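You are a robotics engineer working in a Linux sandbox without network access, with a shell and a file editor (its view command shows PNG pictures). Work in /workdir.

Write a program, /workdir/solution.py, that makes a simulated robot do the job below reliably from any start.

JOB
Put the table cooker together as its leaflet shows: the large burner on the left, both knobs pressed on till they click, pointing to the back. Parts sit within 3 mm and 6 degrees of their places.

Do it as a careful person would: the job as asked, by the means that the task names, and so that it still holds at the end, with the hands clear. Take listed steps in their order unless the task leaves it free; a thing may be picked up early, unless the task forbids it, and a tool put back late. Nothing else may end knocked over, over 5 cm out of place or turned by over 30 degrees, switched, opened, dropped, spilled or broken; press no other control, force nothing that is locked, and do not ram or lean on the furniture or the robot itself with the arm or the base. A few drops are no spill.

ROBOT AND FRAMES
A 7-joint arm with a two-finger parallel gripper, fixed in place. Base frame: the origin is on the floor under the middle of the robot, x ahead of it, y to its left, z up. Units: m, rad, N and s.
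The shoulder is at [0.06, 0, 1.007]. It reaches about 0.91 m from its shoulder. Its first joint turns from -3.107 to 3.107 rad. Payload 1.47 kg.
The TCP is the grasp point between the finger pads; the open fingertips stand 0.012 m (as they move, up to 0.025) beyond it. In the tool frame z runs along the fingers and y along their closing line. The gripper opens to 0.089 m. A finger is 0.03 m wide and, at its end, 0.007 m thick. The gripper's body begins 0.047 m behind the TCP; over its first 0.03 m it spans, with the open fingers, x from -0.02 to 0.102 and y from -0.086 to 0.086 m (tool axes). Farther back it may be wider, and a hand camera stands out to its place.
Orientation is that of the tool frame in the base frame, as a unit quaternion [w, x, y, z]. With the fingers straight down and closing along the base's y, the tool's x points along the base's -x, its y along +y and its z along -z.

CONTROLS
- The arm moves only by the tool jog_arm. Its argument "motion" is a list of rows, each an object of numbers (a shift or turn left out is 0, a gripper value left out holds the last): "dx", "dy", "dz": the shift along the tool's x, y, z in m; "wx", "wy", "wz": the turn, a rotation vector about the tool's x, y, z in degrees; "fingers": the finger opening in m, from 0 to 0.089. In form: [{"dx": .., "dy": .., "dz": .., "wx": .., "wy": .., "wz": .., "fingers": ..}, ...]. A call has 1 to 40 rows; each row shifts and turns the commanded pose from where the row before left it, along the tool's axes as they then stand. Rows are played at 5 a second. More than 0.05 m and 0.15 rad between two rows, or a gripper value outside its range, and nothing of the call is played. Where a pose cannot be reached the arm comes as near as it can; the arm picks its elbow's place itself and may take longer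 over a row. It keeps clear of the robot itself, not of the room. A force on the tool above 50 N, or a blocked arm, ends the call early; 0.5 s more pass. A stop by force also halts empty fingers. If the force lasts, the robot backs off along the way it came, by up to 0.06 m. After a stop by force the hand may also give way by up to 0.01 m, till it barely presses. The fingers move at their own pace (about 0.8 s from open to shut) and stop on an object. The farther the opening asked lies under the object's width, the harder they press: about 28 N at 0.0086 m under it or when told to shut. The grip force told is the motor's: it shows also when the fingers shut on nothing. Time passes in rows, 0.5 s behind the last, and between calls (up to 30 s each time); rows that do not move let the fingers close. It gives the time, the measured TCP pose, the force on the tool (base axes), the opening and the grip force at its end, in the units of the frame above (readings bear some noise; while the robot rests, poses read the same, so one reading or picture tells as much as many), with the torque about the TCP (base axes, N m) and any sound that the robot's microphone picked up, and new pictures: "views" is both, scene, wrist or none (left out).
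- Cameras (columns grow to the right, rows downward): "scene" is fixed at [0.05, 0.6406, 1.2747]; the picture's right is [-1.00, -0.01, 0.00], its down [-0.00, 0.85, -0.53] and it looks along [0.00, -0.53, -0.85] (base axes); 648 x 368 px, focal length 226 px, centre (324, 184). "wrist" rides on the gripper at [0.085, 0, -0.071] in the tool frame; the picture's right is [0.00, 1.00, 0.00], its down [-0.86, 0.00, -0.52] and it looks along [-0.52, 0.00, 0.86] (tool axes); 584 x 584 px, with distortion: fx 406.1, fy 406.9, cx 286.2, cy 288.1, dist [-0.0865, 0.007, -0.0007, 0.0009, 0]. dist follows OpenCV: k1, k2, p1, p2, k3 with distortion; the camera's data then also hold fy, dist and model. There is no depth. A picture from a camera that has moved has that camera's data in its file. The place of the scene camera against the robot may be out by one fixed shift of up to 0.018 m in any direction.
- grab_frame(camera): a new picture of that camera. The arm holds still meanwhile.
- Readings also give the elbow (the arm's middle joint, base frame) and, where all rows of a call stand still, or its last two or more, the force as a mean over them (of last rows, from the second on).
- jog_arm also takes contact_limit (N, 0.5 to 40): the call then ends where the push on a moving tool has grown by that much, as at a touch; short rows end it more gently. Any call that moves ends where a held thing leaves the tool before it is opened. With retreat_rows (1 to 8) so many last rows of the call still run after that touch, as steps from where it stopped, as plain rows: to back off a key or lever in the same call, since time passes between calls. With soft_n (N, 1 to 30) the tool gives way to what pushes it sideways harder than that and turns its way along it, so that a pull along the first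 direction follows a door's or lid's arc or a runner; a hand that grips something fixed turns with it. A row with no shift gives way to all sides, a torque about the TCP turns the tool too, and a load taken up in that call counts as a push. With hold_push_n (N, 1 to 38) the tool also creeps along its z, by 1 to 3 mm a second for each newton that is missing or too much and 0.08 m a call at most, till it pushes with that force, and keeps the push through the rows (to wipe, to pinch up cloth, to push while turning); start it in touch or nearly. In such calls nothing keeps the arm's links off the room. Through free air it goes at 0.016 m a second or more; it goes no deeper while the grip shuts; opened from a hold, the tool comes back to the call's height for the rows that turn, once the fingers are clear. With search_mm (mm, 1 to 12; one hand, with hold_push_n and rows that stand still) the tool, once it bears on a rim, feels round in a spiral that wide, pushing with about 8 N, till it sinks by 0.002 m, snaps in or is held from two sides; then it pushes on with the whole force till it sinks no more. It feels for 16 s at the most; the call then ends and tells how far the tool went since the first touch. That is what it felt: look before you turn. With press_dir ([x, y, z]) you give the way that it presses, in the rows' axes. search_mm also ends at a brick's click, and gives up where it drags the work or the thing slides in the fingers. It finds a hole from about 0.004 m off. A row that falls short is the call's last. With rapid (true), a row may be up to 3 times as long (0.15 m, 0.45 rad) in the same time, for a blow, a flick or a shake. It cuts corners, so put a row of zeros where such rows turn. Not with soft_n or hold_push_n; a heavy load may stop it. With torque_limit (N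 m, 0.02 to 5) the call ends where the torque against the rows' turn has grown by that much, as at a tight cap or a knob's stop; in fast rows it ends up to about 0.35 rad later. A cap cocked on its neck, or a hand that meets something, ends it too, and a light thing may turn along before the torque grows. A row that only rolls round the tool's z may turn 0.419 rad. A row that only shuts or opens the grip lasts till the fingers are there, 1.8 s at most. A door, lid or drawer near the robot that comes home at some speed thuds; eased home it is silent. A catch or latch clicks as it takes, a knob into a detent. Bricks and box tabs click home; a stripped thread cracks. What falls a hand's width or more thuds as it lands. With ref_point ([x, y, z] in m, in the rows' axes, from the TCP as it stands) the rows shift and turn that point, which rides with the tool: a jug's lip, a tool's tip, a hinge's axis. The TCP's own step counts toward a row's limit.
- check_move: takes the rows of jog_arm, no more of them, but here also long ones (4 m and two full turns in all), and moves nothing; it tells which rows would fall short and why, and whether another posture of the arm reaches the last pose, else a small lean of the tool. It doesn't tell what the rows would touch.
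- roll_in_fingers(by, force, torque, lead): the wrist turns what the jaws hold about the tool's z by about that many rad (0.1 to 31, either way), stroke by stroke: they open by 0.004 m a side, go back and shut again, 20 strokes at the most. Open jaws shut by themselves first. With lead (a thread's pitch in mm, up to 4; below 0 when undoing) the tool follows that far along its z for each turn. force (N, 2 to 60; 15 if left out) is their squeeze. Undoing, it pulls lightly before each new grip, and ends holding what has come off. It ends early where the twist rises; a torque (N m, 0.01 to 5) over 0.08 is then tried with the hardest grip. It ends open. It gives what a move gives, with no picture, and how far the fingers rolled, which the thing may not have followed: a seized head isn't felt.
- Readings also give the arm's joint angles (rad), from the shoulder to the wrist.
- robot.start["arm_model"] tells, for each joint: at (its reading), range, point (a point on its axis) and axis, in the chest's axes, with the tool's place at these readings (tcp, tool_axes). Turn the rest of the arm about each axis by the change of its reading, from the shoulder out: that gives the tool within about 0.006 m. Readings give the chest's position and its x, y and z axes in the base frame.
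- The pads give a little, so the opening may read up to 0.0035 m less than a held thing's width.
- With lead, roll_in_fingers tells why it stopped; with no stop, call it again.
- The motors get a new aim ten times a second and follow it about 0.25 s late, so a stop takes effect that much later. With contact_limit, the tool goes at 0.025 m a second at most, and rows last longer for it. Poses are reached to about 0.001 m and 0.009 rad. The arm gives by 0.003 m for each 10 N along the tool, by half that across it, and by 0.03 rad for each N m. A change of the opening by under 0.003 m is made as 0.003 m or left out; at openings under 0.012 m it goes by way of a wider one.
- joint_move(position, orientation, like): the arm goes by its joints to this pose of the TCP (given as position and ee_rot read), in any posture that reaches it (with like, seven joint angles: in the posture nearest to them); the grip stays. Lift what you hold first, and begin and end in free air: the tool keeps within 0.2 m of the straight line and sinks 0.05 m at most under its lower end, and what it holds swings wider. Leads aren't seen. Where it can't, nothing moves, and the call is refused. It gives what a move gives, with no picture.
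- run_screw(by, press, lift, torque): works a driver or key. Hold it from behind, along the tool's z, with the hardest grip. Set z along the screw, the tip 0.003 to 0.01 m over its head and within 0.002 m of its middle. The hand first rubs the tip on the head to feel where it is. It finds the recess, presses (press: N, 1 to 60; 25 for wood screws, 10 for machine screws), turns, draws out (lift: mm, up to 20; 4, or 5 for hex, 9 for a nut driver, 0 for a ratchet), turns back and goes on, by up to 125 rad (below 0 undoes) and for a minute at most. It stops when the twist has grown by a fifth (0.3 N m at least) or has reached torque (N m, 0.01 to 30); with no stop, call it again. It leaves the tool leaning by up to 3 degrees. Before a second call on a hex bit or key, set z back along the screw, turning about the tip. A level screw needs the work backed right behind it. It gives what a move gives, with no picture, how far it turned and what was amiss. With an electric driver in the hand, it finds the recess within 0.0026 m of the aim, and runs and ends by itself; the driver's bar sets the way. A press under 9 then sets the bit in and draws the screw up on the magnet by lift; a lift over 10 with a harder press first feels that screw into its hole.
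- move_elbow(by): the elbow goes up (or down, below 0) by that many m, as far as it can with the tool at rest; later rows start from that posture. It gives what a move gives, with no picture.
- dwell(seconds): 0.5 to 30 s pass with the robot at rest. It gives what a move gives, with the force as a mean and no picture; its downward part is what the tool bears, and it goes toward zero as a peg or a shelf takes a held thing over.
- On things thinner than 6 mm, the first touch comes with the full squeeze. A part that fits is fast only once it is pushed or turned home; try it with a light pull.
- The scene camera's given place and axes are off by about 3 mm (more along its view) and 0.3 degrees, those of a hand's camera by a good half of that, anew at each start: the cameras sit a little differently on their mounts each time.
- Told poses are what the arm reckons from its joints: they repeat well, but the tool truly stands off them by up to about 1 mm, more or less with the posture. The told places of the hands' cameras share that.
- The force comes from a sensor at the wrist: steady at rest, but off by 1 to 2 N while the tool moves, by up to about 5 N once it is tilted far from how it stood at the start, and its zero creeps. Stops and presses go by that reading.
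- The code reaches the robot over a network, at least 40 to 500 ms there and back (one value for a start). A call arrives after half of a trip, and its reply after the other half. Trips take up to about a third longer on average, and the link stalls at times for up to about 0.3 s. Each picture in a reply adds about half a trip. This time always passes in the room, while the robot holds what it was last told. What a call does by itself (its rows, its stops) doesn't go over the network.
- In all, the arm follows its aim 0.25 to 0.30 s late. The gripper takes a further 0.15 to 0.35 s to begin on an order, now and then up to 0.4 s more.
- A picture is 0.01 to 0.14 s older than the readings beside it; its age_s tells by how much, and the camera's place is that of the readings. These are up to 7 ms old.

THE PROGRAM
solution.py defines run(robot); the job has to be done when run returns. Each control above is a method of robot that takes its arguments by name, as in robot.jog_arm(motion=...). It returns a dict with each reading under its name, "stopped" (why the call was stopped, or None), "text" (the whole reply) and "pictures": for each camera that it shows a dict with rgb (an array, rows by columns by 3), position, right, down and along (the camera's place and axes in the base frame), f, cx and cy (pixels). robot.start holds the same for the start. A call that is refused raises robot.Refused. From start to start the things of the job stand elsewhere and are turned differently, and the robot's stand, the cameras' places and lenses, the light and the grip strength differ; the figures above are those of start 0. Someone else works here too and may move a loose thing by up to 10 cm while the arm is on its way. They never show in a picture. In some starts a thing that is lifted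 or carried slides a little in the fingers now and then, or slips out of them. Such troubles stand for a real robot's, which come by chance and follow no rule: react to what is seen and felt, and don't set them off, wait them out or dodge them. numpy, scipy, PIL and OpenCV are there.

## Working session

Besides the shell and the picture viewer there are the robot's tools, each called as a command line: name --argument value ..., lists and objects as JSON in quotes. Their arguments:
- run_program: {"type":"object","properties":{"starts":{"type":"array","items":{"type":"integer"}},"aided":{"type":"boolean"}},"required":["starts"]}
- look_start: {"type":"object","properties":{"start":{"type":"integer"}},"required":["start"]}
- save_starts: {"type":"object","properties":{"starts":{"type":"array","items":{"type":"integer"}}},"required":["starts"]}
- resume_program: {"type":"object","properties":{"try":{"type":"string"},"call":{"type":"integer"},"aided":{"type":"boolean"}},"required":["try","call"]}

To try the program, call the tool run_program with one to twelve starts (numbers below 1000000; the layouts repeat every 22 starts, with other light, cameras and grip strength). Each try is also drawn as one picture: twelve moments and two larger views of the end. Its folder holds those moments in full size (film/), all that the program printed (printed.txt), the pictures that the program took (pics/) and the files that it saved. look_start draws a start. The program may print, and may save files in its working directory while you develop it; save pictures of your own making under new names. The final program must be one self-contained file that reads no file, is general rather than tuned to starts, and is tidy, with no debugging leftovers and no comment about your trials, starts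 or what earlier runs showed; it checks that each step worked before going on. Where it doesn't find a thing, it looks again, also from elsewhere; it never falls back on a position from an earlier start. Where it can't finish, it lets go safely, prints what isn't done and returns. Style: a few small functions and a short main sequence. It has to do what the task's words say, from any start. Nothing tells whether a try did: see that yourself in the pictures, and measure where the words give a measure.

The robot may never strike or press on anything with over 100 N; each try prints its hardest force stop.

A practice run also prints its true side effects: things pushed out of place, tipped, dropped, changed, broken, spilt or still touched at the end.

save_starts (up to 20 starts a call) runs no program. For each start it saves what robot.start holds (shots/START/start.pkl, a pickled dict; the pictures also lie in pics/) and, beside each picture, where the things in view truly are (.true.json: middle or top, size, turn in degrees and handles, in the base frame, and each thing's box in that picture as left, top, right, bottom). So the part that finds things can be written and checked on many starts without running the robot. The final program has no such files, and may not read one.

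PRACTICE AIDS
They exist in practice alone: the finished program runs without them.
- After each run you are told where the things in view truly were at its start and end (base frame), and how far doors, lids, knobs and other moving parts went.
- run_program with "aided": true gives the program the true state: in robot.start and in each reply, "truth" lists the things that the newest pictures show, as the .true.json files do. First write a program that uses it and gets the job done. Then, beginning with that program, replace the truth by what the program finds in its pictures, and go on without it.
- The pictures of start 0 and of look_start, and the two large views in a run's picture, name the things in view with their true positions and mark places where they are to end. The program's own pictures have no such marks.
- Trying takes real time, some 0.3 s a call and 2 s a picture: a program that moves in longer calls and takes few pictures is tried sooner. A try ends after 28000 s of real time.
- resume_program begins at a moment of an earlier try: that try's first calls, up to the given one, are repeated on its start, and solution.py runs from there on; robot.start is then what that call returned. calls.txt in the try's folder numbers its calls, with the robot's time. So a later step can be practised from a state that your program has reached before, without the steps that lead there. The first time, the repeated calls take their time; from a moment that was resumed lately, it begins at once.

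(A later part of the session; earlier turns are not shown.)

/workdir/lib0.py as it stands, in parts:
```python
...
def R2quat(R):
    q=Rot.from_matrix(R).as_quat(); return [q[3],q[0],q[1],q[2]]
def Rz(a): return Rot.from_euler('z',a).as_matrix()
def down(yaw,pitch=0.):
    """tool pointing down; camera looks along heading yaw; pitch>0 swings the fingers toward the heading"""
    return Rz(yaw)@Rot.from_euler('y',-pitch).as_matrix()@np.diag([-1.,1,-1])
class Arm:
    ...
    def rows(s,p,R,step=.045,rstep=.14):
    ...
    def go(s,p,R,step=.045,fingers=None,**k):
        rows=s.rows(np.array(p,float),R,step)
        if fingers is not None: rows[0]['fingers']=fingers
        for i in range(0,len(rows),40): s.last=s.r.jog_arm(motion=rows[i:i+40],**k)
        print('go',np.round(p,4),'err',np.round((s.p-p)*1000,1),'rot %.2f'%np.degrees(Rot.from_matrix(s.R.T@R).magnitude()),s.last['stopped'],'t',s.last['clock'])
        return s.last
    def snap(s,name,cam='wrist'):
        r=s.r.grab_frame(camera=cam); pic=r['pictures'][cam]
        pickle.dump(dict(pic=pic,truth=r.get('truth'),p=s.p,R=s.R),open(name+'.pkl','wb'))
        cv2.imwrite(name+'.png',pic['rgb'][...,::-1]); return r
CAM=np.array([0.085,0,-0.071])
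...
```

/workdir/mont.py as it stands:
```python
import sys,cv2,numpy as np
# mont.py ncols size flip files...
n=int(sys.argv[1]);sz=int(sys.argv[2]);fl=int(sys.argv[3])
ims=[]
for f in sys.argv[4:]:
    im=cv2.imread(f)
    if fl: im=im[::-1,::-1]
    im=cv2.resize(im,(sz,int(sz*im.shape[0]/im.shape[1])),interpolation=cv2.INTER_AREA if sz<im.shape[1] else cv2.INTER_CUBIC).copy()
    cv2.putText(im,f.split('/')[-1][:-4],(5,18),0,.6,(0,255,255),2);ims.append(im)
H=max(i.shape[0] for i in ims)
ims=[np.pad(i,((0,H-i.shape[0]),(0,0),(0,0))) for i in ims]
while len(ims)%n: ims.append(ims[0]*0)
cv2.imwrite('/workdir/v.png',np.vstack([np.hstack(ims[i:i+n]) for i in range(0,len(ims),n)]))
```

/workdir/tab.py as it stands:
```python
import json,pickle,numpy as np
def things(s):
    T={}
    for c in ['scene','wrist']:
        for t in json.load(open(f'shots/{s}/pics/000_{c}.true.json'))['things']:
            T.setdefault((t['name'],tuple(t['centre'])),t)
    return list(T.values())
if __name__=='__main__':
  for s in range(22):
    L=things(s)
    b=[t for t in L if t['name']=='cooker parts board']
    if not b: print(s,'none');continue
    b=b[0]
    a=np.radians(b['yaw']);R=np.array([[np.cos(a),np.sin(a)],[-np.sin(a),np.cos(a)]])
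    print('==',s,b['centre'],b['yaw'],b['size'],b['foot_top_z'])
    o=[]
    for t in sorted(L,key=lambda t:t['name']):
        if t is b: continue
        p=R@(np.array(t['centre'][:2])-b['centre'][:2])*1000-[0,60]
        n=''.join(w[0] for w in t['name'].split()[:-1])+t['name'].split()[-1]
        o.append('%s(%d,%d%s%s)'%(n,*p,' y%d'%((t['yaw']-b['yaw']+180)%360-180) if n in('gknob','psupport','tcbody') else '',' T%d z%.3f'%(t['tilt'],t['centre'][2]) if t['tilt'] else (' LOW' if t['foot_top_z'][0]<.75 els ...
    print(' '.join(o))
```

View /workdir/v.png

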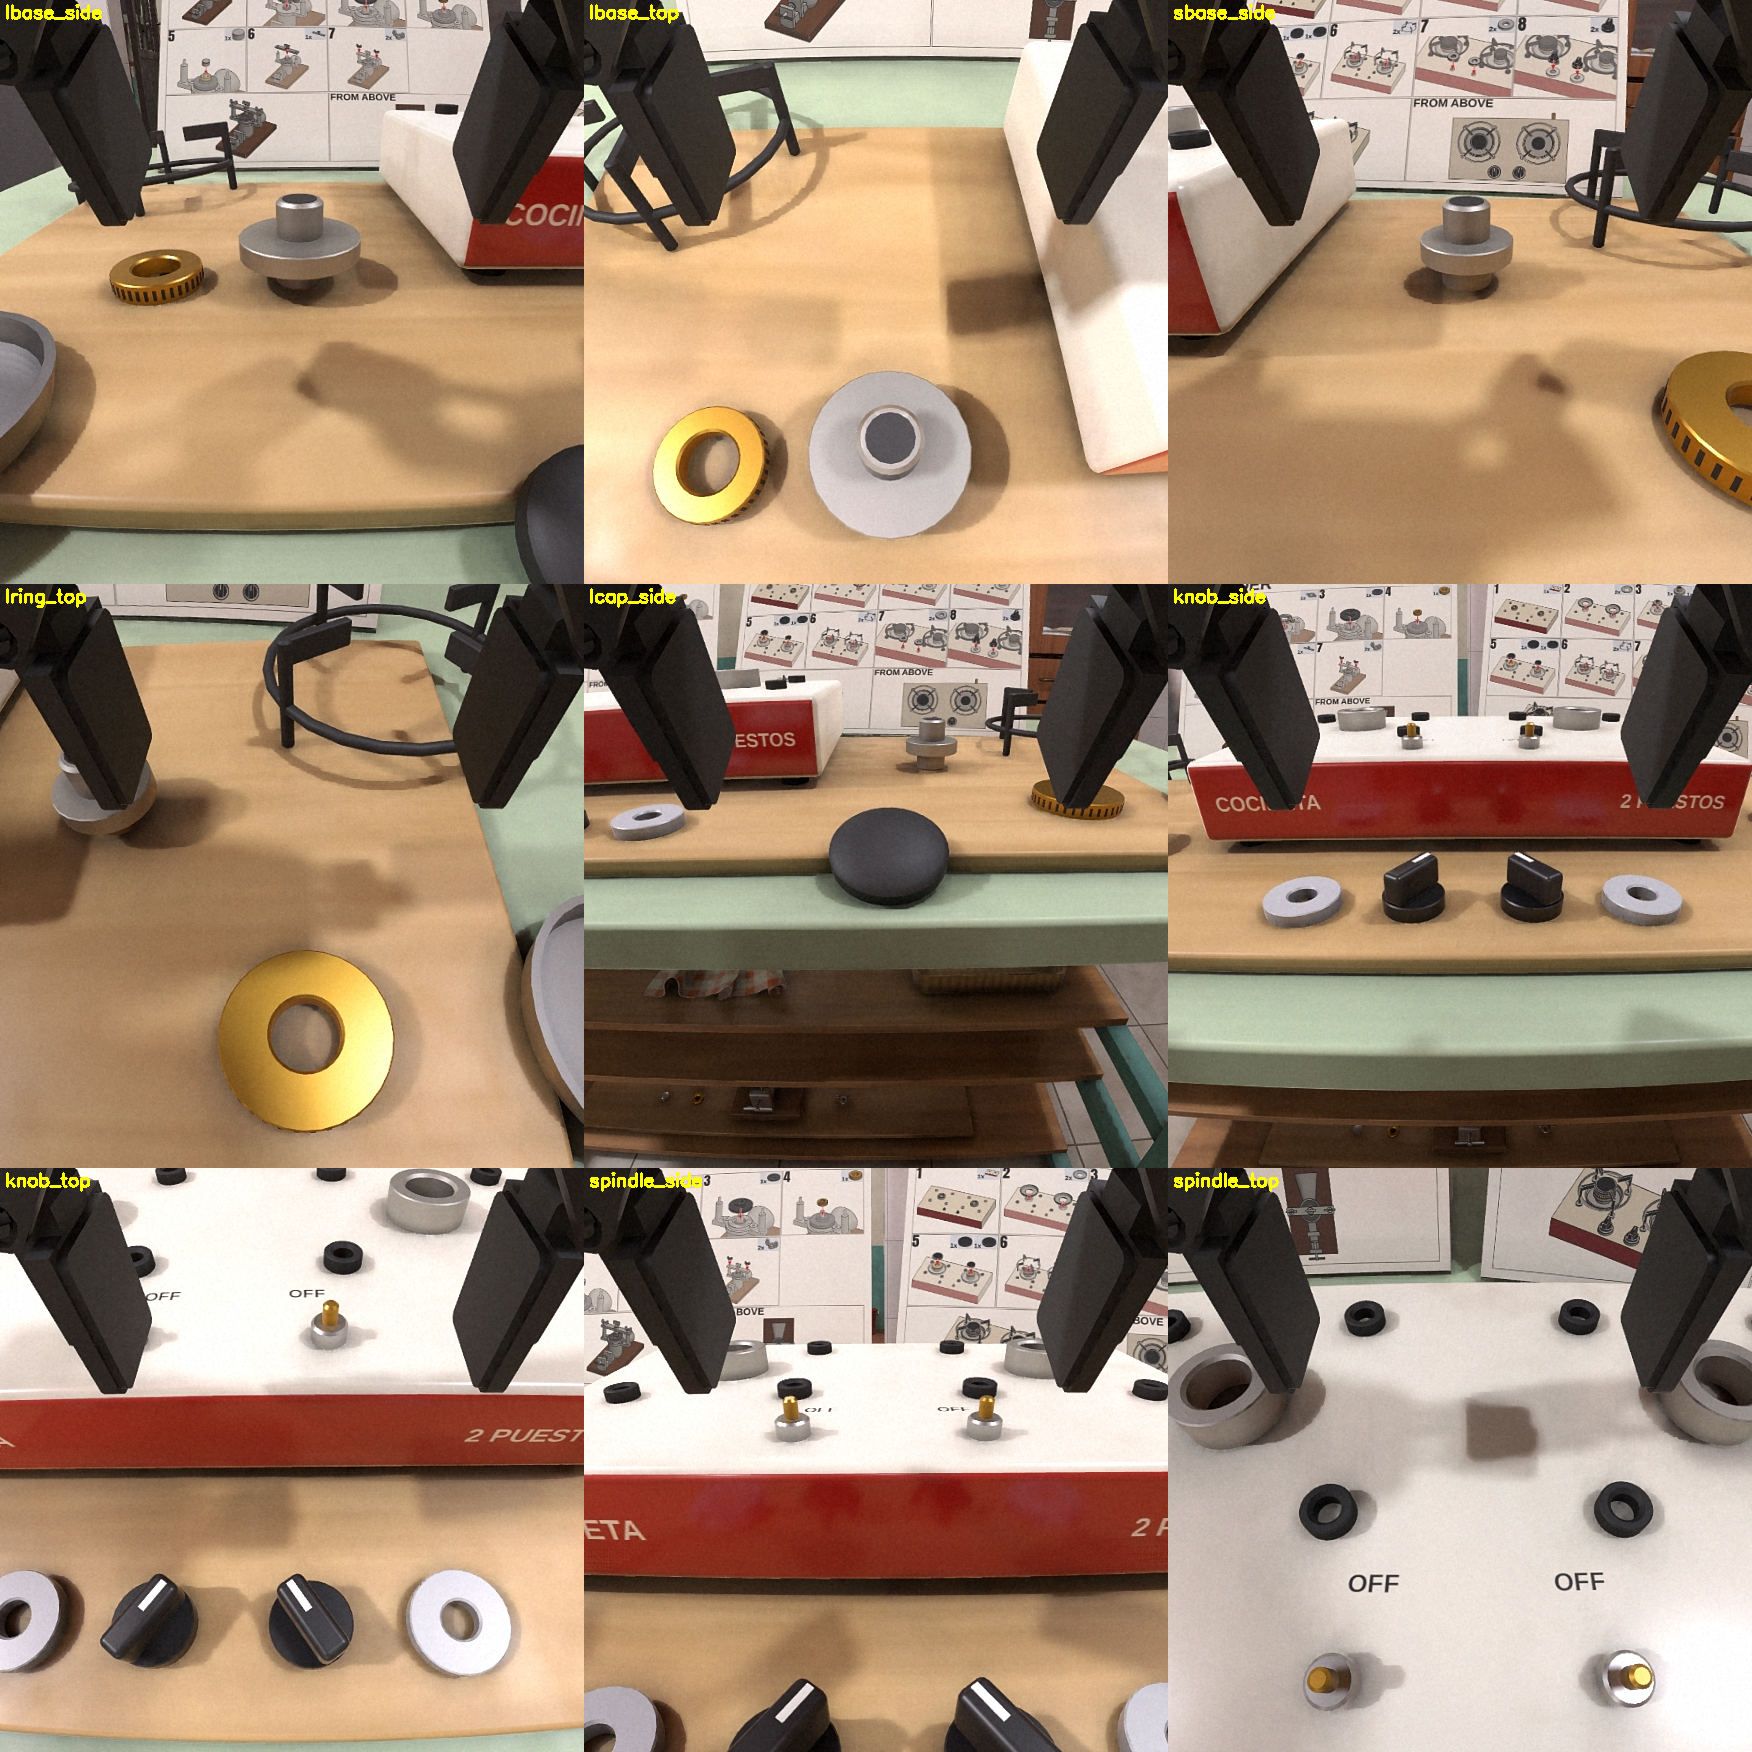

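```bash
cd /workdir/runs/005_start8; python3 ../../mont.py 3 584 1 mountL_top.png mountL_side.png body_top.png sup_side.png sup_top.png dish_top.png
```

```text
(no output)
```

View /workdir/v.png

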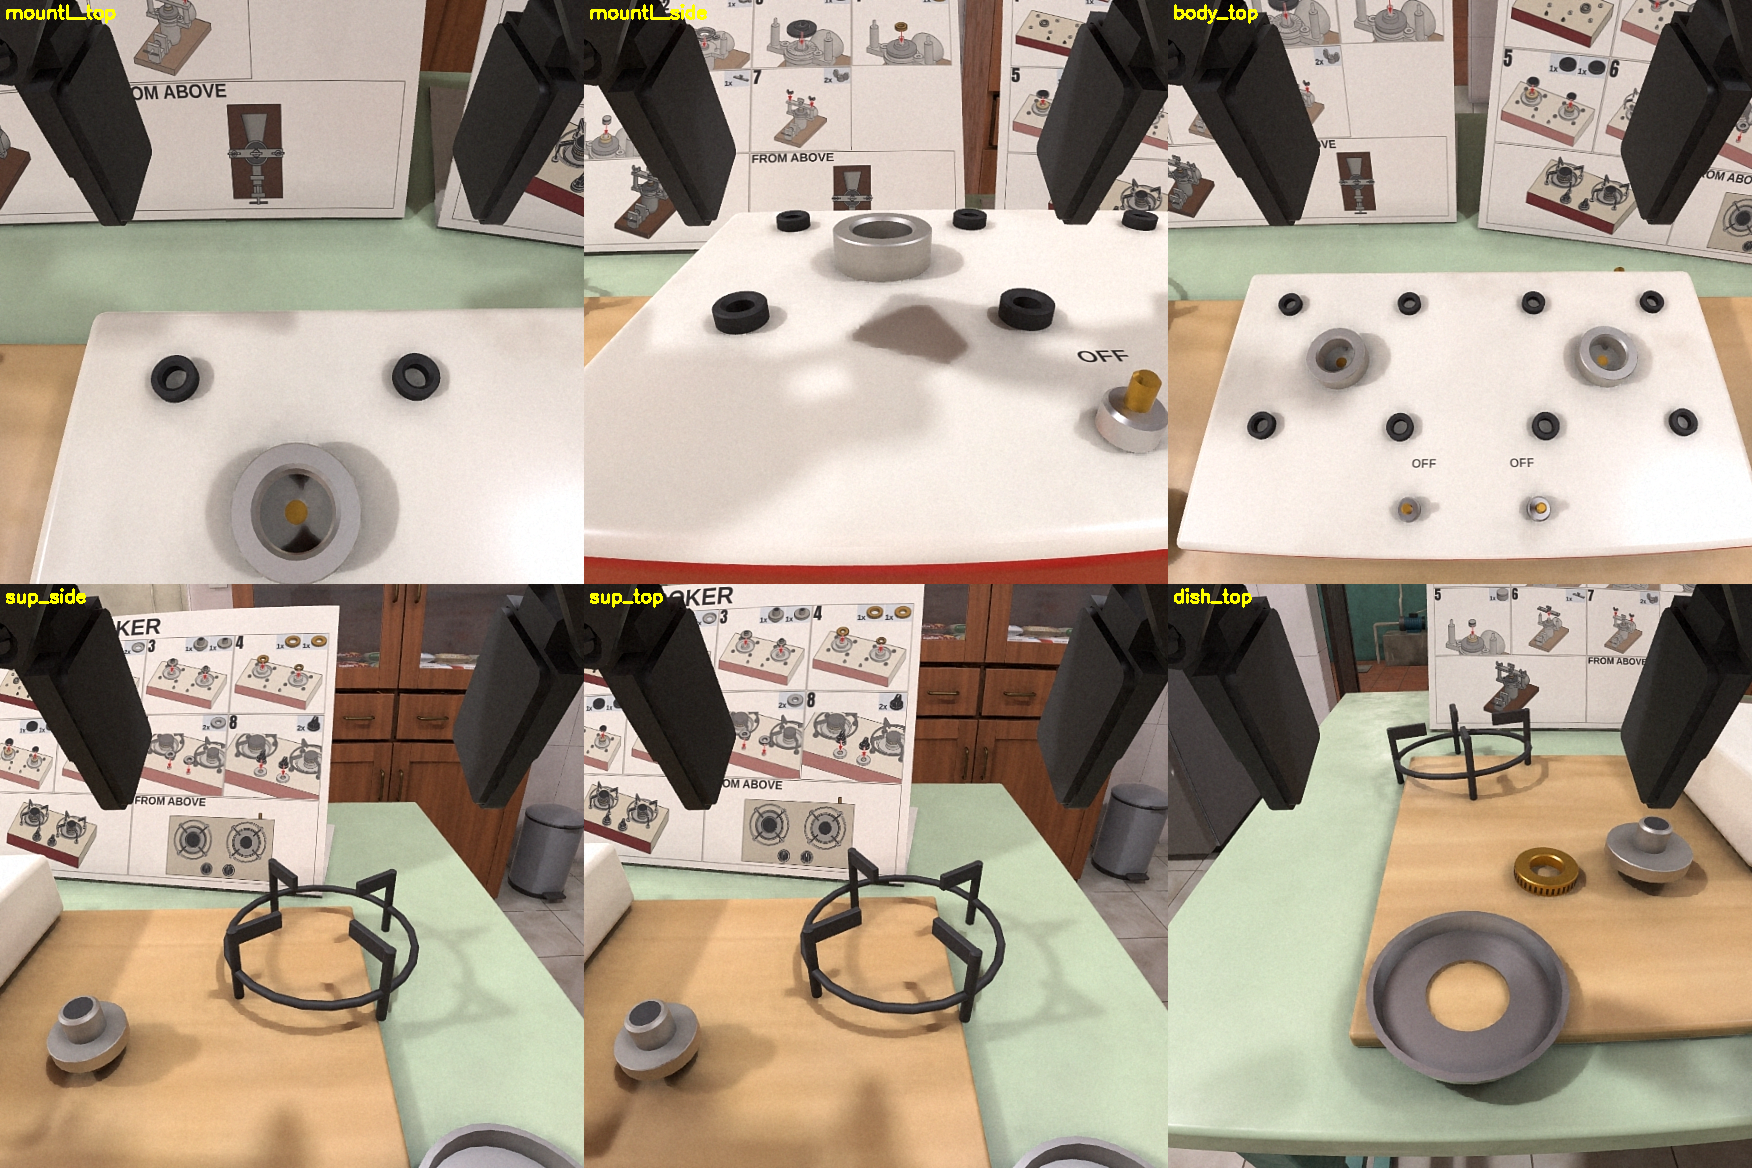

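```bash
cd /workdir; cat > tab2.py <<'E'
from tab import things
import numpy as np
for s in [2,3,4,10,12,13,14,15,20]:
    L=things(s)
    k=[t for t in L if t['name']=='gas knob']; z=[t for t in L if t['name']=='knob bezel']
    cands=[t for t in z if not t['tilt']]
    best=None
    for t in cands:
        yaw=t['yaw']
        for kn in k:
            for sg in (-1,1):
                if abs((kn['yaw']-yaw-35*sg+180)%360-180)<2 and not kn['tilt']: best=(yaw,kn,sg)
    yaw,kn,sg=best
    a=np.radians(yaw);R=np.array([[np.cos(a),np.sin(a)],[-np.sin(a),np.cos(a)]])
    c=np.array(kn['centre'][:2])-R.T@[.0315*sg,-.185]
    print('==',s,c.round(3),yaw,len(L))
    o=[]
    for t in sorted(L,key=lambda t:t['name']):
        p=R@(np.array(t['centre'][:2])-c)*1000
        n=''.join(w[0] for w in t['name'].split()[:-1])+t['name'].split()[-1]
        o.append('%s(%d,%d%s%s)'%(n,*p,' y%d'%((t['yaw']-yaw+180)%360-180) if n in('gknob','psupport','tcbody') else '',' T%d z%.3f'%(t['tilt'],t['centre'][2]) if t['tilt'] else (' LOW' if t['foot_top_z'][0]<.75 else '')))
    print(' '.join(o))
E
python3 tab2.py; python3 - <<'E'
import pickle,numpy as np
from scipy.spatial.transform import Rotation as Rot
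for s in (0,5):
    m=pickle.load(open(f'/workdir/shots/{s}/start.pkl','rb'))['arm_model']
    # zero posture
    R=np.eye(3);t=np.zeros(3);P=[];A=[]
    for q,p,a in zip(m['at'],m['point'],m['axis']):
        p=R@p+t;a=R@a;P.append(p);A.append(a)
        Q=Rot.from_rotvec(-q*a/np.linalg.norm(a)).as_matrix();R=Q@R;t=Q@(t-p)+p
    print(np.round(P,4),np.round(A,3),(R@m['tcp']+t).round(4),(R@np.array(m['tool_axes']).T).round(3),m['range'])
E
python3 - <<'E'
import json,cv2
import sys; sys.path.insert(0,'/workdir')
from tab import things
for t in things(11):
    if 'small burner base' in t['name']: print(t)
im=cv2.imread('/workdir/shots/11/pics/000_scene.png')[268:368,500:648]
cv2.imwrite('/workdir/v.png',cv2.resize(im,None,fx=5,fy=5,interpolation=cv2.INTER_CUBIC))
E
```

```text
== 2 [0.565 0.46 ] -49.0 14
ddish(-430,-138) ddish(458,-152 T13 z0.757) gknob(-38,-242 y-108 T30 z0.759) gknob(31,-185 y35) kbezel(-93,-183) kbezel(92,-184) lbbase(-259,-150) lbcap(168,-212) lfring(253,-197) psupport(-313,40 y9) psupport(306,68 y-179 T7 z0.775) sbbase(511,-73 T125 z0.760) sbcap(-168,-155) sfring(-285,-239 T21 z0.752)
== 3 [0.47  0.458] -40.0 14
ddish(-438,-135) ddish(389,-121) gknob(-33,-184 y-35) gknob(31,-184 y35) kbezel(-93,-184) kbezel(92,-184) lbbase(-265,-103) lbcap(169,-185) lfring(264,-190) psupport(-370,82 y111) psupport(401,81 y151 T7 z0.775) sbbase(264,-105) sbcap(-177,-231 T30 z0.756) sfring(-243,-235 T25 z0.753)
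== 4 [0.546 0.461] -43.0 14
ddish(-382,-88) ddish(381,-129) gknob(-32,-184 y-35) gknob(31,-185 y35) kbezel(-155,-166) kbezel(92,-184) lbbase(-264,-104) lbcap(169,-184) lfring(264,-188) psupport(-420,63 y-95 T7 z0.775) psupport(396,64 y-99) sbbase(243,-78) sbcap(-169,-236 T25 z0.754) sfring(-279,-175)
== 10 [0.586 0.442] -49.0 14
ddish(-459,-144 T13 z0.757) ddish(452,-191 T15 z0.758) gknob(-32,-185 y-35) gknob(31,-185 y35) kbezel(-93,-185) kbezel(92,-183) lbbase(-266,-106) lbcap(174,-166) lfring(268,-224) psupport(-401,61 y-150 T7 z0.775) psupport(333,70 y66) sbbase(283,-95) sbcap(-170,-185) sfring(-260,-176)
== 12 [0.493 0.472] -46.0 14
ddish(-434,-145) ddish(474,-155 T10 z0.754) gknob(-32,-184 y-35) gknob(31,-184 y35) kbezel(-92,-185) kbezel(93,-184) lbbase(-265,-106) lbcap(171,-204) lfring(259,-124) psupport(-365,18 y95) psupport(316,52 y27) sbbase(336,-137) sbcap(-190,-241 T22 z0.753) sfring(-283,-180)
== 13 [0.564 0.321] -51.0 14
ddish(-435,-189) ddish(430,-160) gknob(-33,-185 y-35) gknob(31,-185 y35) kbezel(-93,-185) kbezel(92,-185) lbbase(-264,-104) lbcap(180,-164) lfring(277,-180) psupport(-315,48 y-149) psupport(422,1 y95 T7 z0.775) sbbase(264,-106) sbcap(-190,-198) sfring(-283,-201)
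== 14 [0.693 0.113] -85.0 14
ddish(-443,-206) ddish(460,-170 T12 z0.756) gknob(-32,-185 y-35) gknob(31,-184 y35) kbezel(-152,-215) kbezel(92,-184) lbbase(-288,-105) lbcap(169,-183) lfring(249,-184) psupport(-327,47 y-163) psupport(328,56 y103) sbbase(337,-149) sbcap(-178,-151) sfring(-339,-202)
== 15 [0.565 0.48 ] -45.0 14
ddish(-443,-159) ddish(388,-180) gknob(-32,-185 y-35) gknob(31,-184 y35) kbezel(-93,-185) kbezel(91,-184) lbbase(-266,-107) lbcap(168,-183) lfring(264,-188) psupport(-418,24 y-87 T7 z0.775) psupport(302,36 y-100) sbbase(269,-87) sbcap(-172,-232 T33 z0.756) sfring(-283,-210)
== 20 [0.641 0.348] -51.0 15
ddish(-429,-202) ddish(466,-216 T11 z0.755) gknob(-31,-185 y-35) gknob(31,-185 y35) kbezel(-93,-185) kbezel(92,-185) lbbase(-265,-105) lbcap(193,-179) lfring(285,-196) psupport(-442,-37 y0 T7 z0.775) psupport(290,86 y-173 T7 z0.775) sbbase(264,-105) sbcap(-230,12) sfring(-248,-237 T24 z0.753) tcbody(0,0 y0)
[[ 0.06    0.      0.    ]
 [ 0.06    0.      0.    ]
 [ 0.06   -0.      0.293 ]
 [ 0.1125 -0.      0.293 ]
 [ 0.035  -0.      0.6355]
 [ 0.035  -0.      0.6355]
 [-0.0411 -0.      0.7325]] [[ 0.  0.  1.]
 [-0.  1.  0.]
 [ 0.  0.  1.]
 [-0.  1.  0.]
 [ 0.  0.  1.]
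 [-0.  1. -0.]
 [-0. -0.  1.]] [-4.110e-02  1.000e-04  8.823e-01] [[-1.  0. -0.]
 [-0. -1. -0.]
 [-0. -0.  1.]] [[-3.05433, 3.05433], [-2.02458, 2.05949], [-3.05433, 3.05433], [-0.05236, 3.15905], [-3.05433, 3.05433], [-1.65806, 3.10669], [-3.05433, 3.05433]]
[[ 0.06    0.      0.    ]
 [ 0.06    0.      0.    ]
 [ 0.06    0.      0.293 ]
 [ 0.1125 -0.      0.293 ]
 [ 0.035   0.      0.6356]
 [ 0.035   0.      0.6356]
 [-0.041  -0.      0.7327]] [[ 0.  0.  1.]
 [ 0.  1.  0.]
 [ 0.  0.  1.]
 [ 0.  1.  0.]
 [ 0.  0.  1.]
 [ 0.  1.  0.]
 [ 0. -0.  1.]] [-0.041  -0.      0.8825] [[-1. -0.  0.]
 [ 0. -1. -0.]
 [ 0. -0.  1.]] [[-3.05433, 3.05433], [-2.02458, 2.05949], [-3.05433, 3.05433], [-0.05236, 3.15905], [-3.05433, 3.05433], [-1.65806, 3.10669], [-3.05433, 3.05433]]
{'name': 'small burner base', 'centre': [0.852, -0.116, 0.76], 'size': [0.044, 0.044, 0.041], 'yaw': 108.0, 'tilt': 125, 'foot_top_z': [0.726, 0.793], 'box': [614, 333, 648, 360]}
```

View /workdir/v.png

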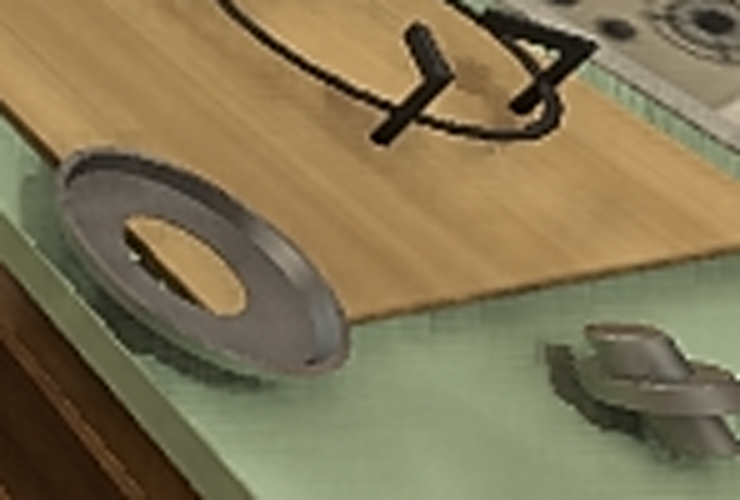

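```bash
cd /workdir
cat lib0.py > solution.py; cat >> solution.py <<'E'
def run(robot):
    a=Arm(robot)
    B=np.array([0.649,0.086,0]); yaw=np.radians(-87); RB=Rz(yaw); head=yaw+np.pi/2
    W=lambda x,y,z:B+RB@[x,y,z]
    p=W(0,-.1,1.05); az=np.arctan2(p[1],p[0]-.06)
    a.last=robot.joint_move(position=list(p),orientation=R2quat(down(az+np.pi)),like=[az,0,0,1.8,0,1.4,0])
    print(a.last['text'])
    def st(tag,p0):
        print(tag,np.round((a.p-p0)*1000,1),np.round(np.degrees(Rot.from_matrix(a.R@R0.T).as_rotvec()),2),a.last['clock'],a.last['wrist_force'])
    for tgt in [W(-.095,.03,.93),W(.4,-.15,.9),W(-.42,-.15,.9)]:
        R0=down(np.arctan2(tgt[1],tgt[0]-.06)+np.pi,-.15)
        a.go(tgt,R0); print(a.last['joint angles'])
        st('arr',tgt)
        for i in range(2):
            a.last=robot.jog_arm(motion=[{}]); st('zero',tgt)
        a.last=robot.dwell(seconds=1); st('dwell',tgt)
        for i in range(4):
            a.last=robot.jog_arm(motion=a.rows(tgt,R0)); st('corr',tgt)
        for i in range(5):
            a.last=robot.jog_arm(motion=[dict(dy=.0004)]); st('y+.4',tgt)
        for i in range(5):
            a.last=robot.jog_arm(motion=[dict(dy=-.0004)]); st('y-.4',tgt)
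    t=W(-.3,.03,.80); R0=down(np.arctan2(t[1],t[0]-.06)+np.pi)
    t=W(-.42,-.08,.80)
    a.go([*t[:2],.9],R0)
    for g in (.089,.06,.03,0.):
        a.go(t,R0,fingers=g); a.last=robot.jog_arm(motion=[{}]*5)
        a.last=robot.jog_arm(motion=[dict(dz=.002)]*25,contact_limit=4); print(g,a.last['text'])
E
```

```text
(no output)
```

run_program --starts '[8]'

```text
start 8: the program ran to its end; ended at 87 s after 68 calls; force stops 0; side effects: ts board is still touched; picture: runs/006_start8/film.png
truly, at the start (base frame, m): drip dish middle [0.421, 0.465, 0.758], turned -174.0 degrees; large burner base middle [0.528, 0.345, 0.773], turned -87.0 degrees; large flame ring middle [0.516, -0.286, 0.757], turned -33.0 degrees; large burner cap middle [0.43, -0.164, 0.756], turned 33.0 degrees; pan support middle [0.699, 0.482, 0.775], turned 145.0 degrees; knob bezel middle [0.458, 0.168, 0.756], turned -87.0 degrees; drip dish middle [0.524, -0.411, 0.753], turned -88.0 degrees; small burner base middle [0.612, -0.194, 0.773], turned -96.0 degrees; small flame ring middle [0.521, 0.414, 0.757], turned 26.0 degrees; small burner cap middle [0.397, 0.266, 0.753], turned 129.0 degrees; pan support middle [0.703, -0.326, 0.781], turned -10.0 degrees; knob bezel middle [0.469, -0.017, 0.756], turned -87.0 degrees; gas knob middle [0.462, 0.107, 0.765], turned -122.0 degrees; gas knob middle [0.466, 0.043, 0.765], turned -52.0 degrees; table cooker body middle [0.649, 0.086, 0.793], turned -87.0 degrees; cooker parts board middle [0.589, 0.083, 0.746], turned -87.0 degrees
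truly, at the end (base frame, m): drip dish middle [0.421, 0.465, 0.758], turned -174.0 degrees; large burner base middle [0.528, 0.345, 0.773], turned -87.0 degrees; large flame ring middle [0.516, -0.286, 0.757], turned -33.0 degrees; pan support middle [0.699, 0.482, 0.775], turned 145.0 degrees; knob bezel middle [0.458, 0.168, 0.756], turned -87.0 degrees; drip dish middle [0.524, -0.411, 0.753], turned -88.0 degrees; small flame ring middle [0.521, 0.414, 0.757], turned 26.0 degrees; small burner cap middle [0.397, 0.266, 0.753], turned 129.0 degrees; pan support middle [0.703, -0.326, 0.781], turned -10.0 degrees; gas knob middle [0.462, 0.107, 0.765], turned -122.0 degrees; gas knob middle [0.466, 0.043, 0.765], turned -52.0 degrees; cooker parts board middle [0.589, 0.083, 0.746], turned -87.0 degrees; table cooker body middle [0.649, 0.086, 0.793], turned -87.0 degrees; grinder leaflet middle [0.944, 0.329, 0.873], turned -87.0 degrees
0.7641]
ee_rot: [0.002, 0.96, 0.28, 0.0]
wrist_force: [-0.1, 0.0, 0.3]
torque: [-0.04, 0.0, -0.01]
finger_gap: 0.0888
gripper_force: 0.0
joint angles: [0.737, 1.084, 0.124, 0.963, -0.127, 1.1, 0.286]
elbow: [0.2651, 0.195, 1.0981]
joints allow a turn about the tool's z of: [2.967, -3.491]
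chest position: [0.0, 0.0, 1.0068]
chest axes: [[1.0, 0.0, 0.0], [0.0, 1.0, 0.0], [0.0, 0.0, 1.0]]
stopped in row 19: the force on the tool changed by as much as was asked; the commanded pose now lies on the row's line, as far along as the tool got
go [0.5471 0.5012 0.8   ] err [ 0.2 -0.6 -0.2] rot 0.46 None t 68.8
0.06 clock: 74.2
position: [0.5471, 0.5009, 0.7732]
ee_rot: [-0.002, 0.959, 0.284, 0.0]
wrist_force: [-0.1, -0.1, 0.9]
torque: [-0.05, 0.0, -0.01]
finger_gap: 0.0599
gripper_force: 0.5
joint angles: [0.731, 1.066, 0.129, 0.972, -0.122, 1.108, 0.272]
elbow: [0.265, 0.193, 1.103]
joints allow a turn about the tool's z of: [2.967, -3.491]
chest position: [0.0, 0.0, 1.0068]
chest axes: [[1.0, 0.0, 0.0], [0.0, 1.0, 0.0], [0.0, 0.0, 1.0]]
stopped in row 16: the force on the tool changed by as much as was asked; the commanded pose now lies on the row's line, as far along as the tool got
go [0.5471 0.5012 0.8   ] err [0.1 0.2 0.3] rot 0.31 None t 75.6
0.03 clock: 80.4
position: [0.5469, 0.5013, 0.777]
ee_rot: [0.001, 0.96, 0.28, 0.002]
wrist_force: [-0.3, -0.2, 0.3]
torque: [0.01, -0.02, 0.0]
finger_gap: 0.03
gripper_force: 0.0
joint angles: [0.737, 1.061, 0.124, 0.97, -0.126, 1.115, 0.284]
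elbow: [0.2639, 0.1942, 1.1051]
joints allow a turn about the tool's z of: [2.967, -3.491]
chest position: [0.0, 0.0, 1.0068]
chest axes: [[1.0, 0.0, 0.0], [0.0, 1.0, 0.0], [0.0, 0.0, 1.0]]
stopped in row 13: the force on the tool changed by as much as was asked; the commanded pose now lies on the row's line, as far along as the tool got
go [0.5471 0.5012 0.8   ] err [ 0.5 -0.2 -0.1] rot 0.32 None t 81.7
0.0 clock: 86.8
position: [0.5479, 0.5013, 0.7763]
ee_rot: [0.001, 0.959, 0.283, -0.002]
wrist_force: [-0.2, -0.3, 0.4]
torque: [0.0, -0.01, -0.01]
finger_gap: 0.0
gripper_force: 22.3
joint angles: [0.735, 1.072, 0.127, 0.949, -0.124, 1.129, 0.276]
elbow: [0.2651, 0.1941, 1.1011]
joints allow a turn about the tool's z of: [2.967, -3.491]
chest position: [0.0, 0.0, 1.0068]
chest axes: [[1.0, 0.0, 0.0], [0.0, 1.0, 0.0], [0.0, 0.0, 1.0]]
stopped in row 15: the force on the tool changed by as much as was asked; the commanded pose now lies on the row's line, as far along as the tool got
```

```bash
cd /workdir; head -80 runs/006_start8/printed.txt | grep -v chest
```

```text
clock: 3.5
position: [0.5497, 0.0807, 1.0505]
ee_rot: [0.001, 0.997, 0.08, 0.002]
wrist_force: [0.0, -0.1, 0.0]
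torque: [0.01, -0.01, 0.0]
finger_gap: 0.0888
gripper_force: 0.1
joint angles: [0.293, 0.054, -0.133, 1.74, 0.005, 1.346, -0.003]
elbow: [0.127, 0.0131, 1.2971]
go [0.674  0.1824 0.93  ] err [-0.8  0.8 -0.3] rot 0.57 None t 5.8
[0.335, 0.503, -0.059, 1.508, 0.04, 0.991, -0.028]
arr [-0.8  0.8 -0.3] [0.05 0.49 0.29] 5.8 [-0.2, 0.0, -0.1]
zero [-1.1  0.9 -0.8] [0.05 0.49 0.29] 7.4 [-0.1, -0.1, 0.1]
zero [-1.1  0.9 -0.7] [0.05 0.49 0.29] 8.2 [-0.3, 0.0, 0.1]
dwell [-1.1  0.9 -0.7] [0.05 0.49 0.29] 9.8 [-0.1, 0.1, 0.2]
corr [-0.6  0.4  0.2] [ 0.18 -0.19 -0.17] 10.6 [-0.1, 0.2, -0.2]
corr [ 0.3 -0.4 -0.9] [ 0.19 -0.18 -0.28] 11.4 [-0.1, 0.0, 0.0]
corr [ 0.4 -0.3  0.3] [-0.25  0.09  0.39] 12.2 [-0.5, -0.1, 0.0]
corr [-0.6  0.5  0.5] [-0.21  0.1  -0.19] 13.0 [-0.1, -0.1, 0.2]
y+.4 [-0.5  0.4  0.4] [-0.21  0.1  -0.19] 13.8 [0.0, 0.2, 0.1]
y+.4 [ 0.2 -0.   0.3] [-0.21  0.1  -0.19] 14.6 [-0.3, 0.1, -0.1]
y+.4 [-0.2 -1.3  0.6] [-0.21  0.1  -0.19] 15.4 [-0.2, 0.2, 0.2]
y+.4 [-0.3 -1.2  0.5] [-0.21  0.1  -0.19] 16.2 [0.0, 0.4, -0.2]
y+.4 [-0.3 -1.2  0.5] [-0.21  0.1  -0.19] 17.0 [0.0, 0.2, 0.1]
y-.4 [-0.3 -1.2  0.5] [-0.21  0.1  -0.19] 17.8 [0.0, -0.1, 0.1]
y-.4 [-0.3 -1.2  0.5] [-0.21  0.1  -0.19] 18.6 [-0.1, 0.2, 0.3]
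y-.4 [-0.3 -1.2  0.5] [-0.21  0.1  -0.19] 19.4 [0.2, 0.2, 0.3]
y-.4 [-0.4  0.8  0.2] [-0.21  0.1  -0.19] 20.2 [0.0, 0.0, 0.0]
y-.4 [-0.4  0.6  0.2] [-0.21  0.1  -0.19] 21.0 [-0.1, -0.2, -0.1]
go [ 0.5201 -0.3213  0.9   ] err [ 1.7  0.1 -1.4] rot 0.46 None t 24.0
[-0.206, 0.304, -0.436, 1.93, 0.187, 0.796, -0.129]
arr [ 1.7  0.1 -1.4] [0.42 0.05 0.19] 24.0 [-0.1, 0.7, 0.1]
zero [ 1.  -0.7 -1.4] [0.32 0.07 0.04] 24.8 [-0.1, 0.1, 0.0]
zero [ 1.1 -0.7 -1.3] [0.31 0.09 0.18] 25.6 [-0.1, -0.1, 0.0]
dwell [ 1.1 -0.7 -1.4] [0.31 0.09 0.18] 27.2 [0.1, 0.2, 0.1]
corr [-0.   0.2 -0.1] [-0.18 -0.37  0.02] 28.0 [0.0, -0.1, -0.1]
corr [-0.1  0.5 -0.3] [-0.09  0.33  0.14] 28.8 [0.0, 0.2, -0.3]
corr [ 0.8 -0.4 -0.1] [ 0.28 -0.02  0.18] 29.6 [0.0, 0.2, 0.0]
corr [0.1 0.5 0.9] [-0.16 -0.38 -0.34] 30.4 [-0.3, 0.1, -0.2]
y+.4 [-0.9 -0.5  0.8] [-0.12 -0.28 -0.45] 31.2 [0.0, -0.1, -0.2]
y+.4 [-0.8 -0.4  0.9] [-0.12 -0.27 -0.34] 32.0 [-0.2, -0.1, 0.1]
y+.4 [-0.8 -0.4  0.9] [-0.12 -0.27 -0.34] 32.8 [-0.3, 0.1, -0.1]
y+.4 [-1.6 -1.5  0.7] [-0.12 -0.28 -0.45] 33.6 [-0.1, 0.1, -0.1]
y+.4 [-1.5 -1.4  0.7] [-0.12 -0.27 -0.34] 34.4 [-0.2, 0.0, 0.1]
y-.4 [-1.5 -1.4  0.7] [-0.12 -0.27 -0.34] 35.2 [0.0, 0.2, 0.0]
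y-.4 [-1.5 -1.4  0.7] [-0.12 -0.27 -0.34] 36.0 [-0.3, 0.3, 0.0]
y-.4 [-0.6 -0.3  0.6] [-0.12 -0.27 -0.34] 36.8 [-0.2, 0.3, 0.0]
y-.4 [-0.7 -0.4  0.6] [-0.12 -0.27 -0.34] 37.6 [-0.2, 0.1, 0.0]
y-.4 [-0.2  0.3  0.9] [-0.12 -0.28 -0.45] 38.4 [-0.1, 0.2, -0.1]
go [0.4772 0.4976 0.9   ] err [-0.  -0.6 -0.7] rot 0.46 None t 42.8
[0.705, 0.572, 0.218, 1.503, -0.15, 0.941, 0.089]
arr [-0.  -0.6 -0.7] [-0.41  0.18 -0.09] 42.8 [0.1, -0.1, -0.1]
zero [-0.8 -0.4 -1.5] [-0.16  0.17 -0.07] 43.6 [-0.2, 0.2, -0.3]
zero [-0.8 -0.5 -1.4] [-0.16  0.17 -0.07] 44.4 [-0.3, 0.2, 0.0]
dwell [-0.8 -0.4 -1.4] [-0.16  0.17 -0.07] 46.0 [0.0, 0.0, -0.3]
corr [-0.5  0.6 -0.4] [ 0.09 -0.09 -0.08] 46.8 [-0.2, -0.2, 0.5]
corr [ 0.9 -0.4 -0.2] [ 0.09 -0.09 -0.08] 47.6 [-0.1, -0.1, -0.2]
corr [-0.2  0.1  0.3] [-0.23  0.24  0.44] 48.4 [-0.1, 0.0, 0.1]
corr [-0.2 -0.1  0.2] [ 0.09 -0.09 -0.08] 49.2 [-0.1, 0.1, -0.4]
y+.4 [ 0.6 -0.8  0. ] [ 0.09 -0.09 -0.08] 50.0 [-0.2, 0.1, -0.2]
y+.4 [ 0.5 -0.8  0.1] [ 0.09 -0.09 -0.08] 50.8 [-0.2, 0.1, -0.2]
y+.4 [ 0.5 -0.8  0.1] [ 0.09 -0.09 -0.08] 51.6 [0.1, 0.2, -0.2]
y+.4 [ 1.1 -1.2  0.1] [ 0.09 -0.09 -0.08] 52.4 [0.0, 0.3, -0.1]
y+.4 [ 1.1 -1.2  0.1] [ 0.09 -0.09 -0.08] 53.2 [0.0, 0.2, -0.2]
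y-.4 [ 1.1 -1.2  0.2] [ 0.09 -0.09 -0.08] 54.0 [0.1, 0.2, -0.1]
y-.4 [ 1.1 -1.2  0.2] [ 0.09 -0.09 -0.08] 54.8 [0.0, 0.1, -0.3]
y-.4 [ 0.5 -0.7  0.1] [ 0.09 -0.09 -0.08] 55.6 [-0.1, 0.1, -0.1]
y-.4 [ 0.6 -0.7  0.1] [ 0.09 -0.09 -0.08] 56.4 [-0.1, 0.0, -0.1]
y-.4 [-0.4  0.   0.2] [ 0.09 -0.09 -0.08] 57.2 [0.1, 0.0, -0.1]
go [0.5471 0.5012 0.9   ] err [ 0.7 -0.5  0.7] rot 0.31 None t 59.3
go [0.5471 0.5012 0.8   ] err [-0.2  0.2 -0.6] rot 0.29 None t 60.6
0.089 clock: 67.5
position: [0.547, 0.5016, 0.7641]
ee_rot: [0.002, 0.96, 0.28, 0.0]
wrist_force: [-0.1, 0.0, 0.3]
torque: [-0.04, 0.0, -0.01]
finger_gap: 0.0888
gripper_force: 0.0
```

```bash
cd /workdir
cat >> lib0.py <<'E'
SH=np.array([.06,0,1.007])
def azim(p): return np.arctan2(p[1],p[0]-SH[0])
def tool(p,twist=0.,lean=0.):
    """camera on the far side for twist 0; lean swings the fingers away from the robot"""
    az=azim(p)
    return Rz(az)@Rot.from_euler('y',-np.radians(lean)).as_matrix()@Rz(np.radians(twist))@np.diag([1.,-1,-1])
def stretch(p,R):
    d=p-.247*R[:,2]-SH; a=d@R[:,2]
    return np.hypot(np.linalg.norm(d-a*R[:,2])-.076,a)
def aim(target,R,dist,ang):
    """tool position that shows the target at dist, ang degrees from the tool axis"""
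    a=np.radians(ang)
    return np.array(target)-R@(CAM+dist*np.array([-np.sin(a),0,np.cos(a)]))
E
cat lib0.py > solution.py; cat >> solution.py <<'E'
def run(robot):
    a=Arm(robot)
    B=np.array([0.649,0.086,0]); yaw=np.radians(-87); RB=Rz(yaw); head=yaw+np.pi/2
    W=lambda x,y,z:B+RB@[x,y,z]
    p=W(0,-.1,1.05); az=azim(p)
    a.last=robot.joint_move(position=list(p),orientation=R2quat(tool(p)),like=[az,0,0,1.8,0,1.4,0])
    def shot(name,t,tw,lean,dist,ang,via=None):
        R=tool(t,tw,lean); p=aim(t,R,dist,ang)
        print(name,'stretch %.3f'%stretch(p,R),end=' ')
        if via: a.go([*a.p[:2],max(a.p[2],via)],a.R); a.go([*p[:2],max(p[2],via)],R)
        a.go(p,R); a.last=robot.jog_arm(motion=[{}]); a.snap(name)
    c=W(0,0,.82)
    shot('b0',c,0,20,.3,25); shot('b1',c,70,10,.3,25); shot('b2',c,140,10,.3,25); shot('b3',W(0,-.03,.82),0,10,.25,30)
    shot('b4',c,-70,10,.3,25); shot('b5',c,-140,10,.3,25)
    shot('b6',W(-.095,.03,.82),-140,25,.17,30);shot('b7',W(0,-.07,.82),-140,30,.16,35);shot('b8',W(0,-.07,.82),-70,0,.14,35)
    shot('b9',W(0.04,-.07,.82),0,0,.14,40);shot('b10',W(0.095,.03,.82),0,25,.14,20);shot('b11',W(0.04,-.07,.82),70,0,.14,40)
    for n,t,d in [('lbase',W(-.264,-.107,.775),.14),('sring',W(-.334,-.110,.757),.14),('dish',W(-.39,-.207,.758),.15),('scap',W(-.192,-.242,.753),.14),('knob',W(-.03,-.185,.765),.15),('bez',W(.093,-.185,.756),.15),('lcap',W(.238,-.231,.756),.14),('sbase',W(.277,-.051,.775),.15),('lring',W(.364,-.152,.757),.14),('dishb',W(.489,-.15,.753),.16),('sup',W(.414,.032,.78),.2)]:
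        shot(n+'0',t,0,25,d+.02,22,.93); shot(n+'1',t,40,15,d+.03,40); shot(n+'2',t,130,25,d+.04,30,.93)
        a.go([*a.p[:2],.95],a.R); a.go([*a.p[:2],.95],tool(t,40,20))
E
```

```text
(no output)
```

run_program --starts '[8]' --aided true

```text
start 8: the program ran to its end; ended at 244 s after 202 calls; force stops 0; side effects: none; picture: runs/007_start8/film.png
truly, at the start (base frame, m): drip dish middle [0.421, 0.465, 0.758], turned -174.0 degrees; large burner base middle [0.528, 0.345, 0.773], turned -87.0 degrees; large flame ring middle [0.516, -0.286, 0.757], turned -33.0 degrees; large burner cap middle [0.43, -0.164, 0.756], turned 33.0 degrees; pan support middle [0.699, 0.482, 0.775], turned 145.0 degrees; knob bezel middle [0.458, 0.168, 0.756], turned -87.0 degrees; drip dish middle [0.524, -0.411, 0.753], turned -88.0 degrees; small burner base middle [0.612, -0.194, 0.773], turned -96.0 degrees; small flame ring middle [0.521, 0.414, 0.757], turned 26.0 degrees; small burner cap middle [0.397, 0.266, 0.753], turned 129.0 degrees; pan support middle [0.703, -0.326, 0.781], turned -10.0 degrees; knob bezel middle [0.469, -0.017, 0.756], turned -87.0 degrees; gas knob middle [0.462, 0.107, 0.765], turned -122.0 degrees; gas knob middle [0.466, 0.043, 0.765], turned -52.0 degrees; table cooker body middle [0.649, 0.086, 0.793], turned -87.0 degrees; cooker parts board middle [0.589, 0.083, 0.746], turned -87.0 degrees
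truly, at the end (base frame, m): drip dish middle [0.421, 0.465, 0.758], turned -174.0 degrees; large burner base middle [0.528, 0.345, 0.773], turned -87.0 degrees; large flame ring middle [0.516, -0.286, 0.757], turned -33.0 degrees; large burner cap middle [0.43, -0.164, 0.756], turned 33.0 degrees; pan support middle [0.699, 0.482, 0.775], turned 145.0 degrees; knob bezel middle [0.458, 0.168, 0.756], turned -87.0 degrees; drip dish middle [0.524, -0.411, 0.753], turned -88.0 degrees; small burner base middle [0.612, -0.194, 0.773], turned -96.0 degrees; small flame ring middle [0.521, 0.414, 0.757], turned 26.0 degrees; small burner cap middle [0.397, 0.266, 0.753], turned 129.0 degrees; pan support middle [0.703, -0.326, 0.781], turned -10.0 degrees; knob bezel middle [0.469, -0.017, 0.756], turned -87.0 degrees; gas knob middle [0.462, 0.107, 0.765], turned -122.0 degrees; gas knob middle [0.495, 0.05, 0.765], turned -49.0 degrees; table cooker leaflet middle [0.926, -0.13, 0.873], turned -96.0 degrees; table cooker body middle [0.649, 0.086, 0.793], turned -87.0 degrees
e t 177.8
sbase2 stretch 0.369 go [ 0.6245 -0.1771  0.93  ] err [-0.3  0.2  0.3] rot 0.11 None t 179.9
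go [ 0.5723 -0.1711  0.93  ] err [ 0.  -0.7 -0.3] rot 0.44 None t 182.9
go [ 0.5723 -0.1711  0.8571] err [-0.6 -0.5 -0.7] rot 0.28 None t 184.1
go [ 0.5721 -0.1712  0.95  ] err [-0.4  0.7 -0.3] rot 0.10 None t 186.2
go [ 0.5717 -0.1705  0.95  ] err [ 0.1 -0.2  0.2] rot 0.27 None t 189.2
lring0 stretch 0.310 go [ 0.5718 -0.1707  0.9502] err [0.5 0.  0.1] rot 0.22 None t 190.0
go [ 0.4693 -0.2561  0.93  ] err [-0.4  0.4  0.3] rot 0.34 None t 192.0
go [ 0.4693 -0.2561  0.8165] err [ 0.1  0.5 -0.3] rot 0.34 None t 193.4
lring1 stretch 0.405 go [ 0.5268 -0.2736  0.819 ] err [ 0.2 -0.2 -0.7] rot 0.20 None t 196.1
lring2 stretch 0.327 go [ 0.5265 -0.2738  0.93  ] err [-0.9  0.6  0.1] rot 0.00 None t 198.3
go [ 0.4854 -0.2616  0.93  ] err [ 0.8 -0.8  0.5] rot 0.32 None t 201.3
go [ 0.4854 -0.2616  0.8326] err [-0.4  0.1  0.2] rot 0.39 None t 202.5
go [ 0.4851 -0.261   0.95  ] err [ 0.1  0.6 -0.3] rot 0.00 None t 204.6
go [ 0.4852 -0.2604  0.95  ] err [-0.1 -0.4 -0.5] rot 0.22 None t 207.6
dishb0 stretch 0.391 go [ 0.4851 -0.2608  0.9495] err [0. 0. 0.] rot 0.26 None t 208.4
go [ 0.4825 -0.3728  0.93  ] err [0.2 0.6 0.6] rot 0.18 None t 210.4
go [ 0.4825 -0.3728  0.8325] err [-0.6 -0.3  0.1] rot 0.29 None t 211.6
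dishb1 stretch 0.493 go [ 0.5467 -0.3977  0.8324] err [ 0.2 -0.6  0.1] rot 0.43 None t 214.4
dishb2 stretch 0.396 go [ 0.5467 -0.398   0.93  ] err [ 0.2  0.2 -0.1] rot 0.00 None t 216.5
go [ 0.4935 -0.3672  0.93  ] err [ 0.5  0.6 -0.3] rot 0.27 None t 219.5
go [ 0.4935 -0.3672  0.8416] err [-0.9  0.2 -0.2] rot 0.47 None t 220.5
go [ 0.4926 -0.3672  0.95  ] err [-0.2  0.4  0.2] rot 0.16 None t 222.7
go [ 0.4924 -0.3668  0.95  ] err [ 0.3 -0.8  0.1] rot 0.53 None t 225.7
sup0 stretch 0.496 go [ 0.4927 -0.3676  0.9501] err [0.2 0.4 0. ] rot 0.23 None t 226.5
go [ 0.6504 -0.2993  0.93  ] err [-0.2 -0.6  0.4] rot 0.26 None t 228.8
go [ 0.6504 -0.2993  0.8994] err [-0.4  0.8 -1.3] rot 0.14 None t 229.7
sup1 stretch 0.613 go [ 0.7381 -0.2984  0.8941] err [-0.1  0.1 -0.6] rot 0.42 None t 232.6
sup2 stretch 0.476 go [ 0.7388 -0.2974  0.93  ] err [-0.5 -0.4  0. ] rot 0.11 None t 235.5
go [ 0.645  -0.2665  0.93  ] err [-0.2 -0.7  0.2] rot 0.27 None t 238.5
go [ 0.645  -0.2665  0.8945] err [-0.1  0.8 -0.2] rot 0.24 None t 239.4
go [ 0.645 -0.266  0.95 ] err [ 0.2 -0.3  0.4] rot 0.16 None t 241.4
go [ 0.6452 -0.2663  0.95  ] err [ 0.2 -0.4  1. ] rot 0.53 None t 244.4
```

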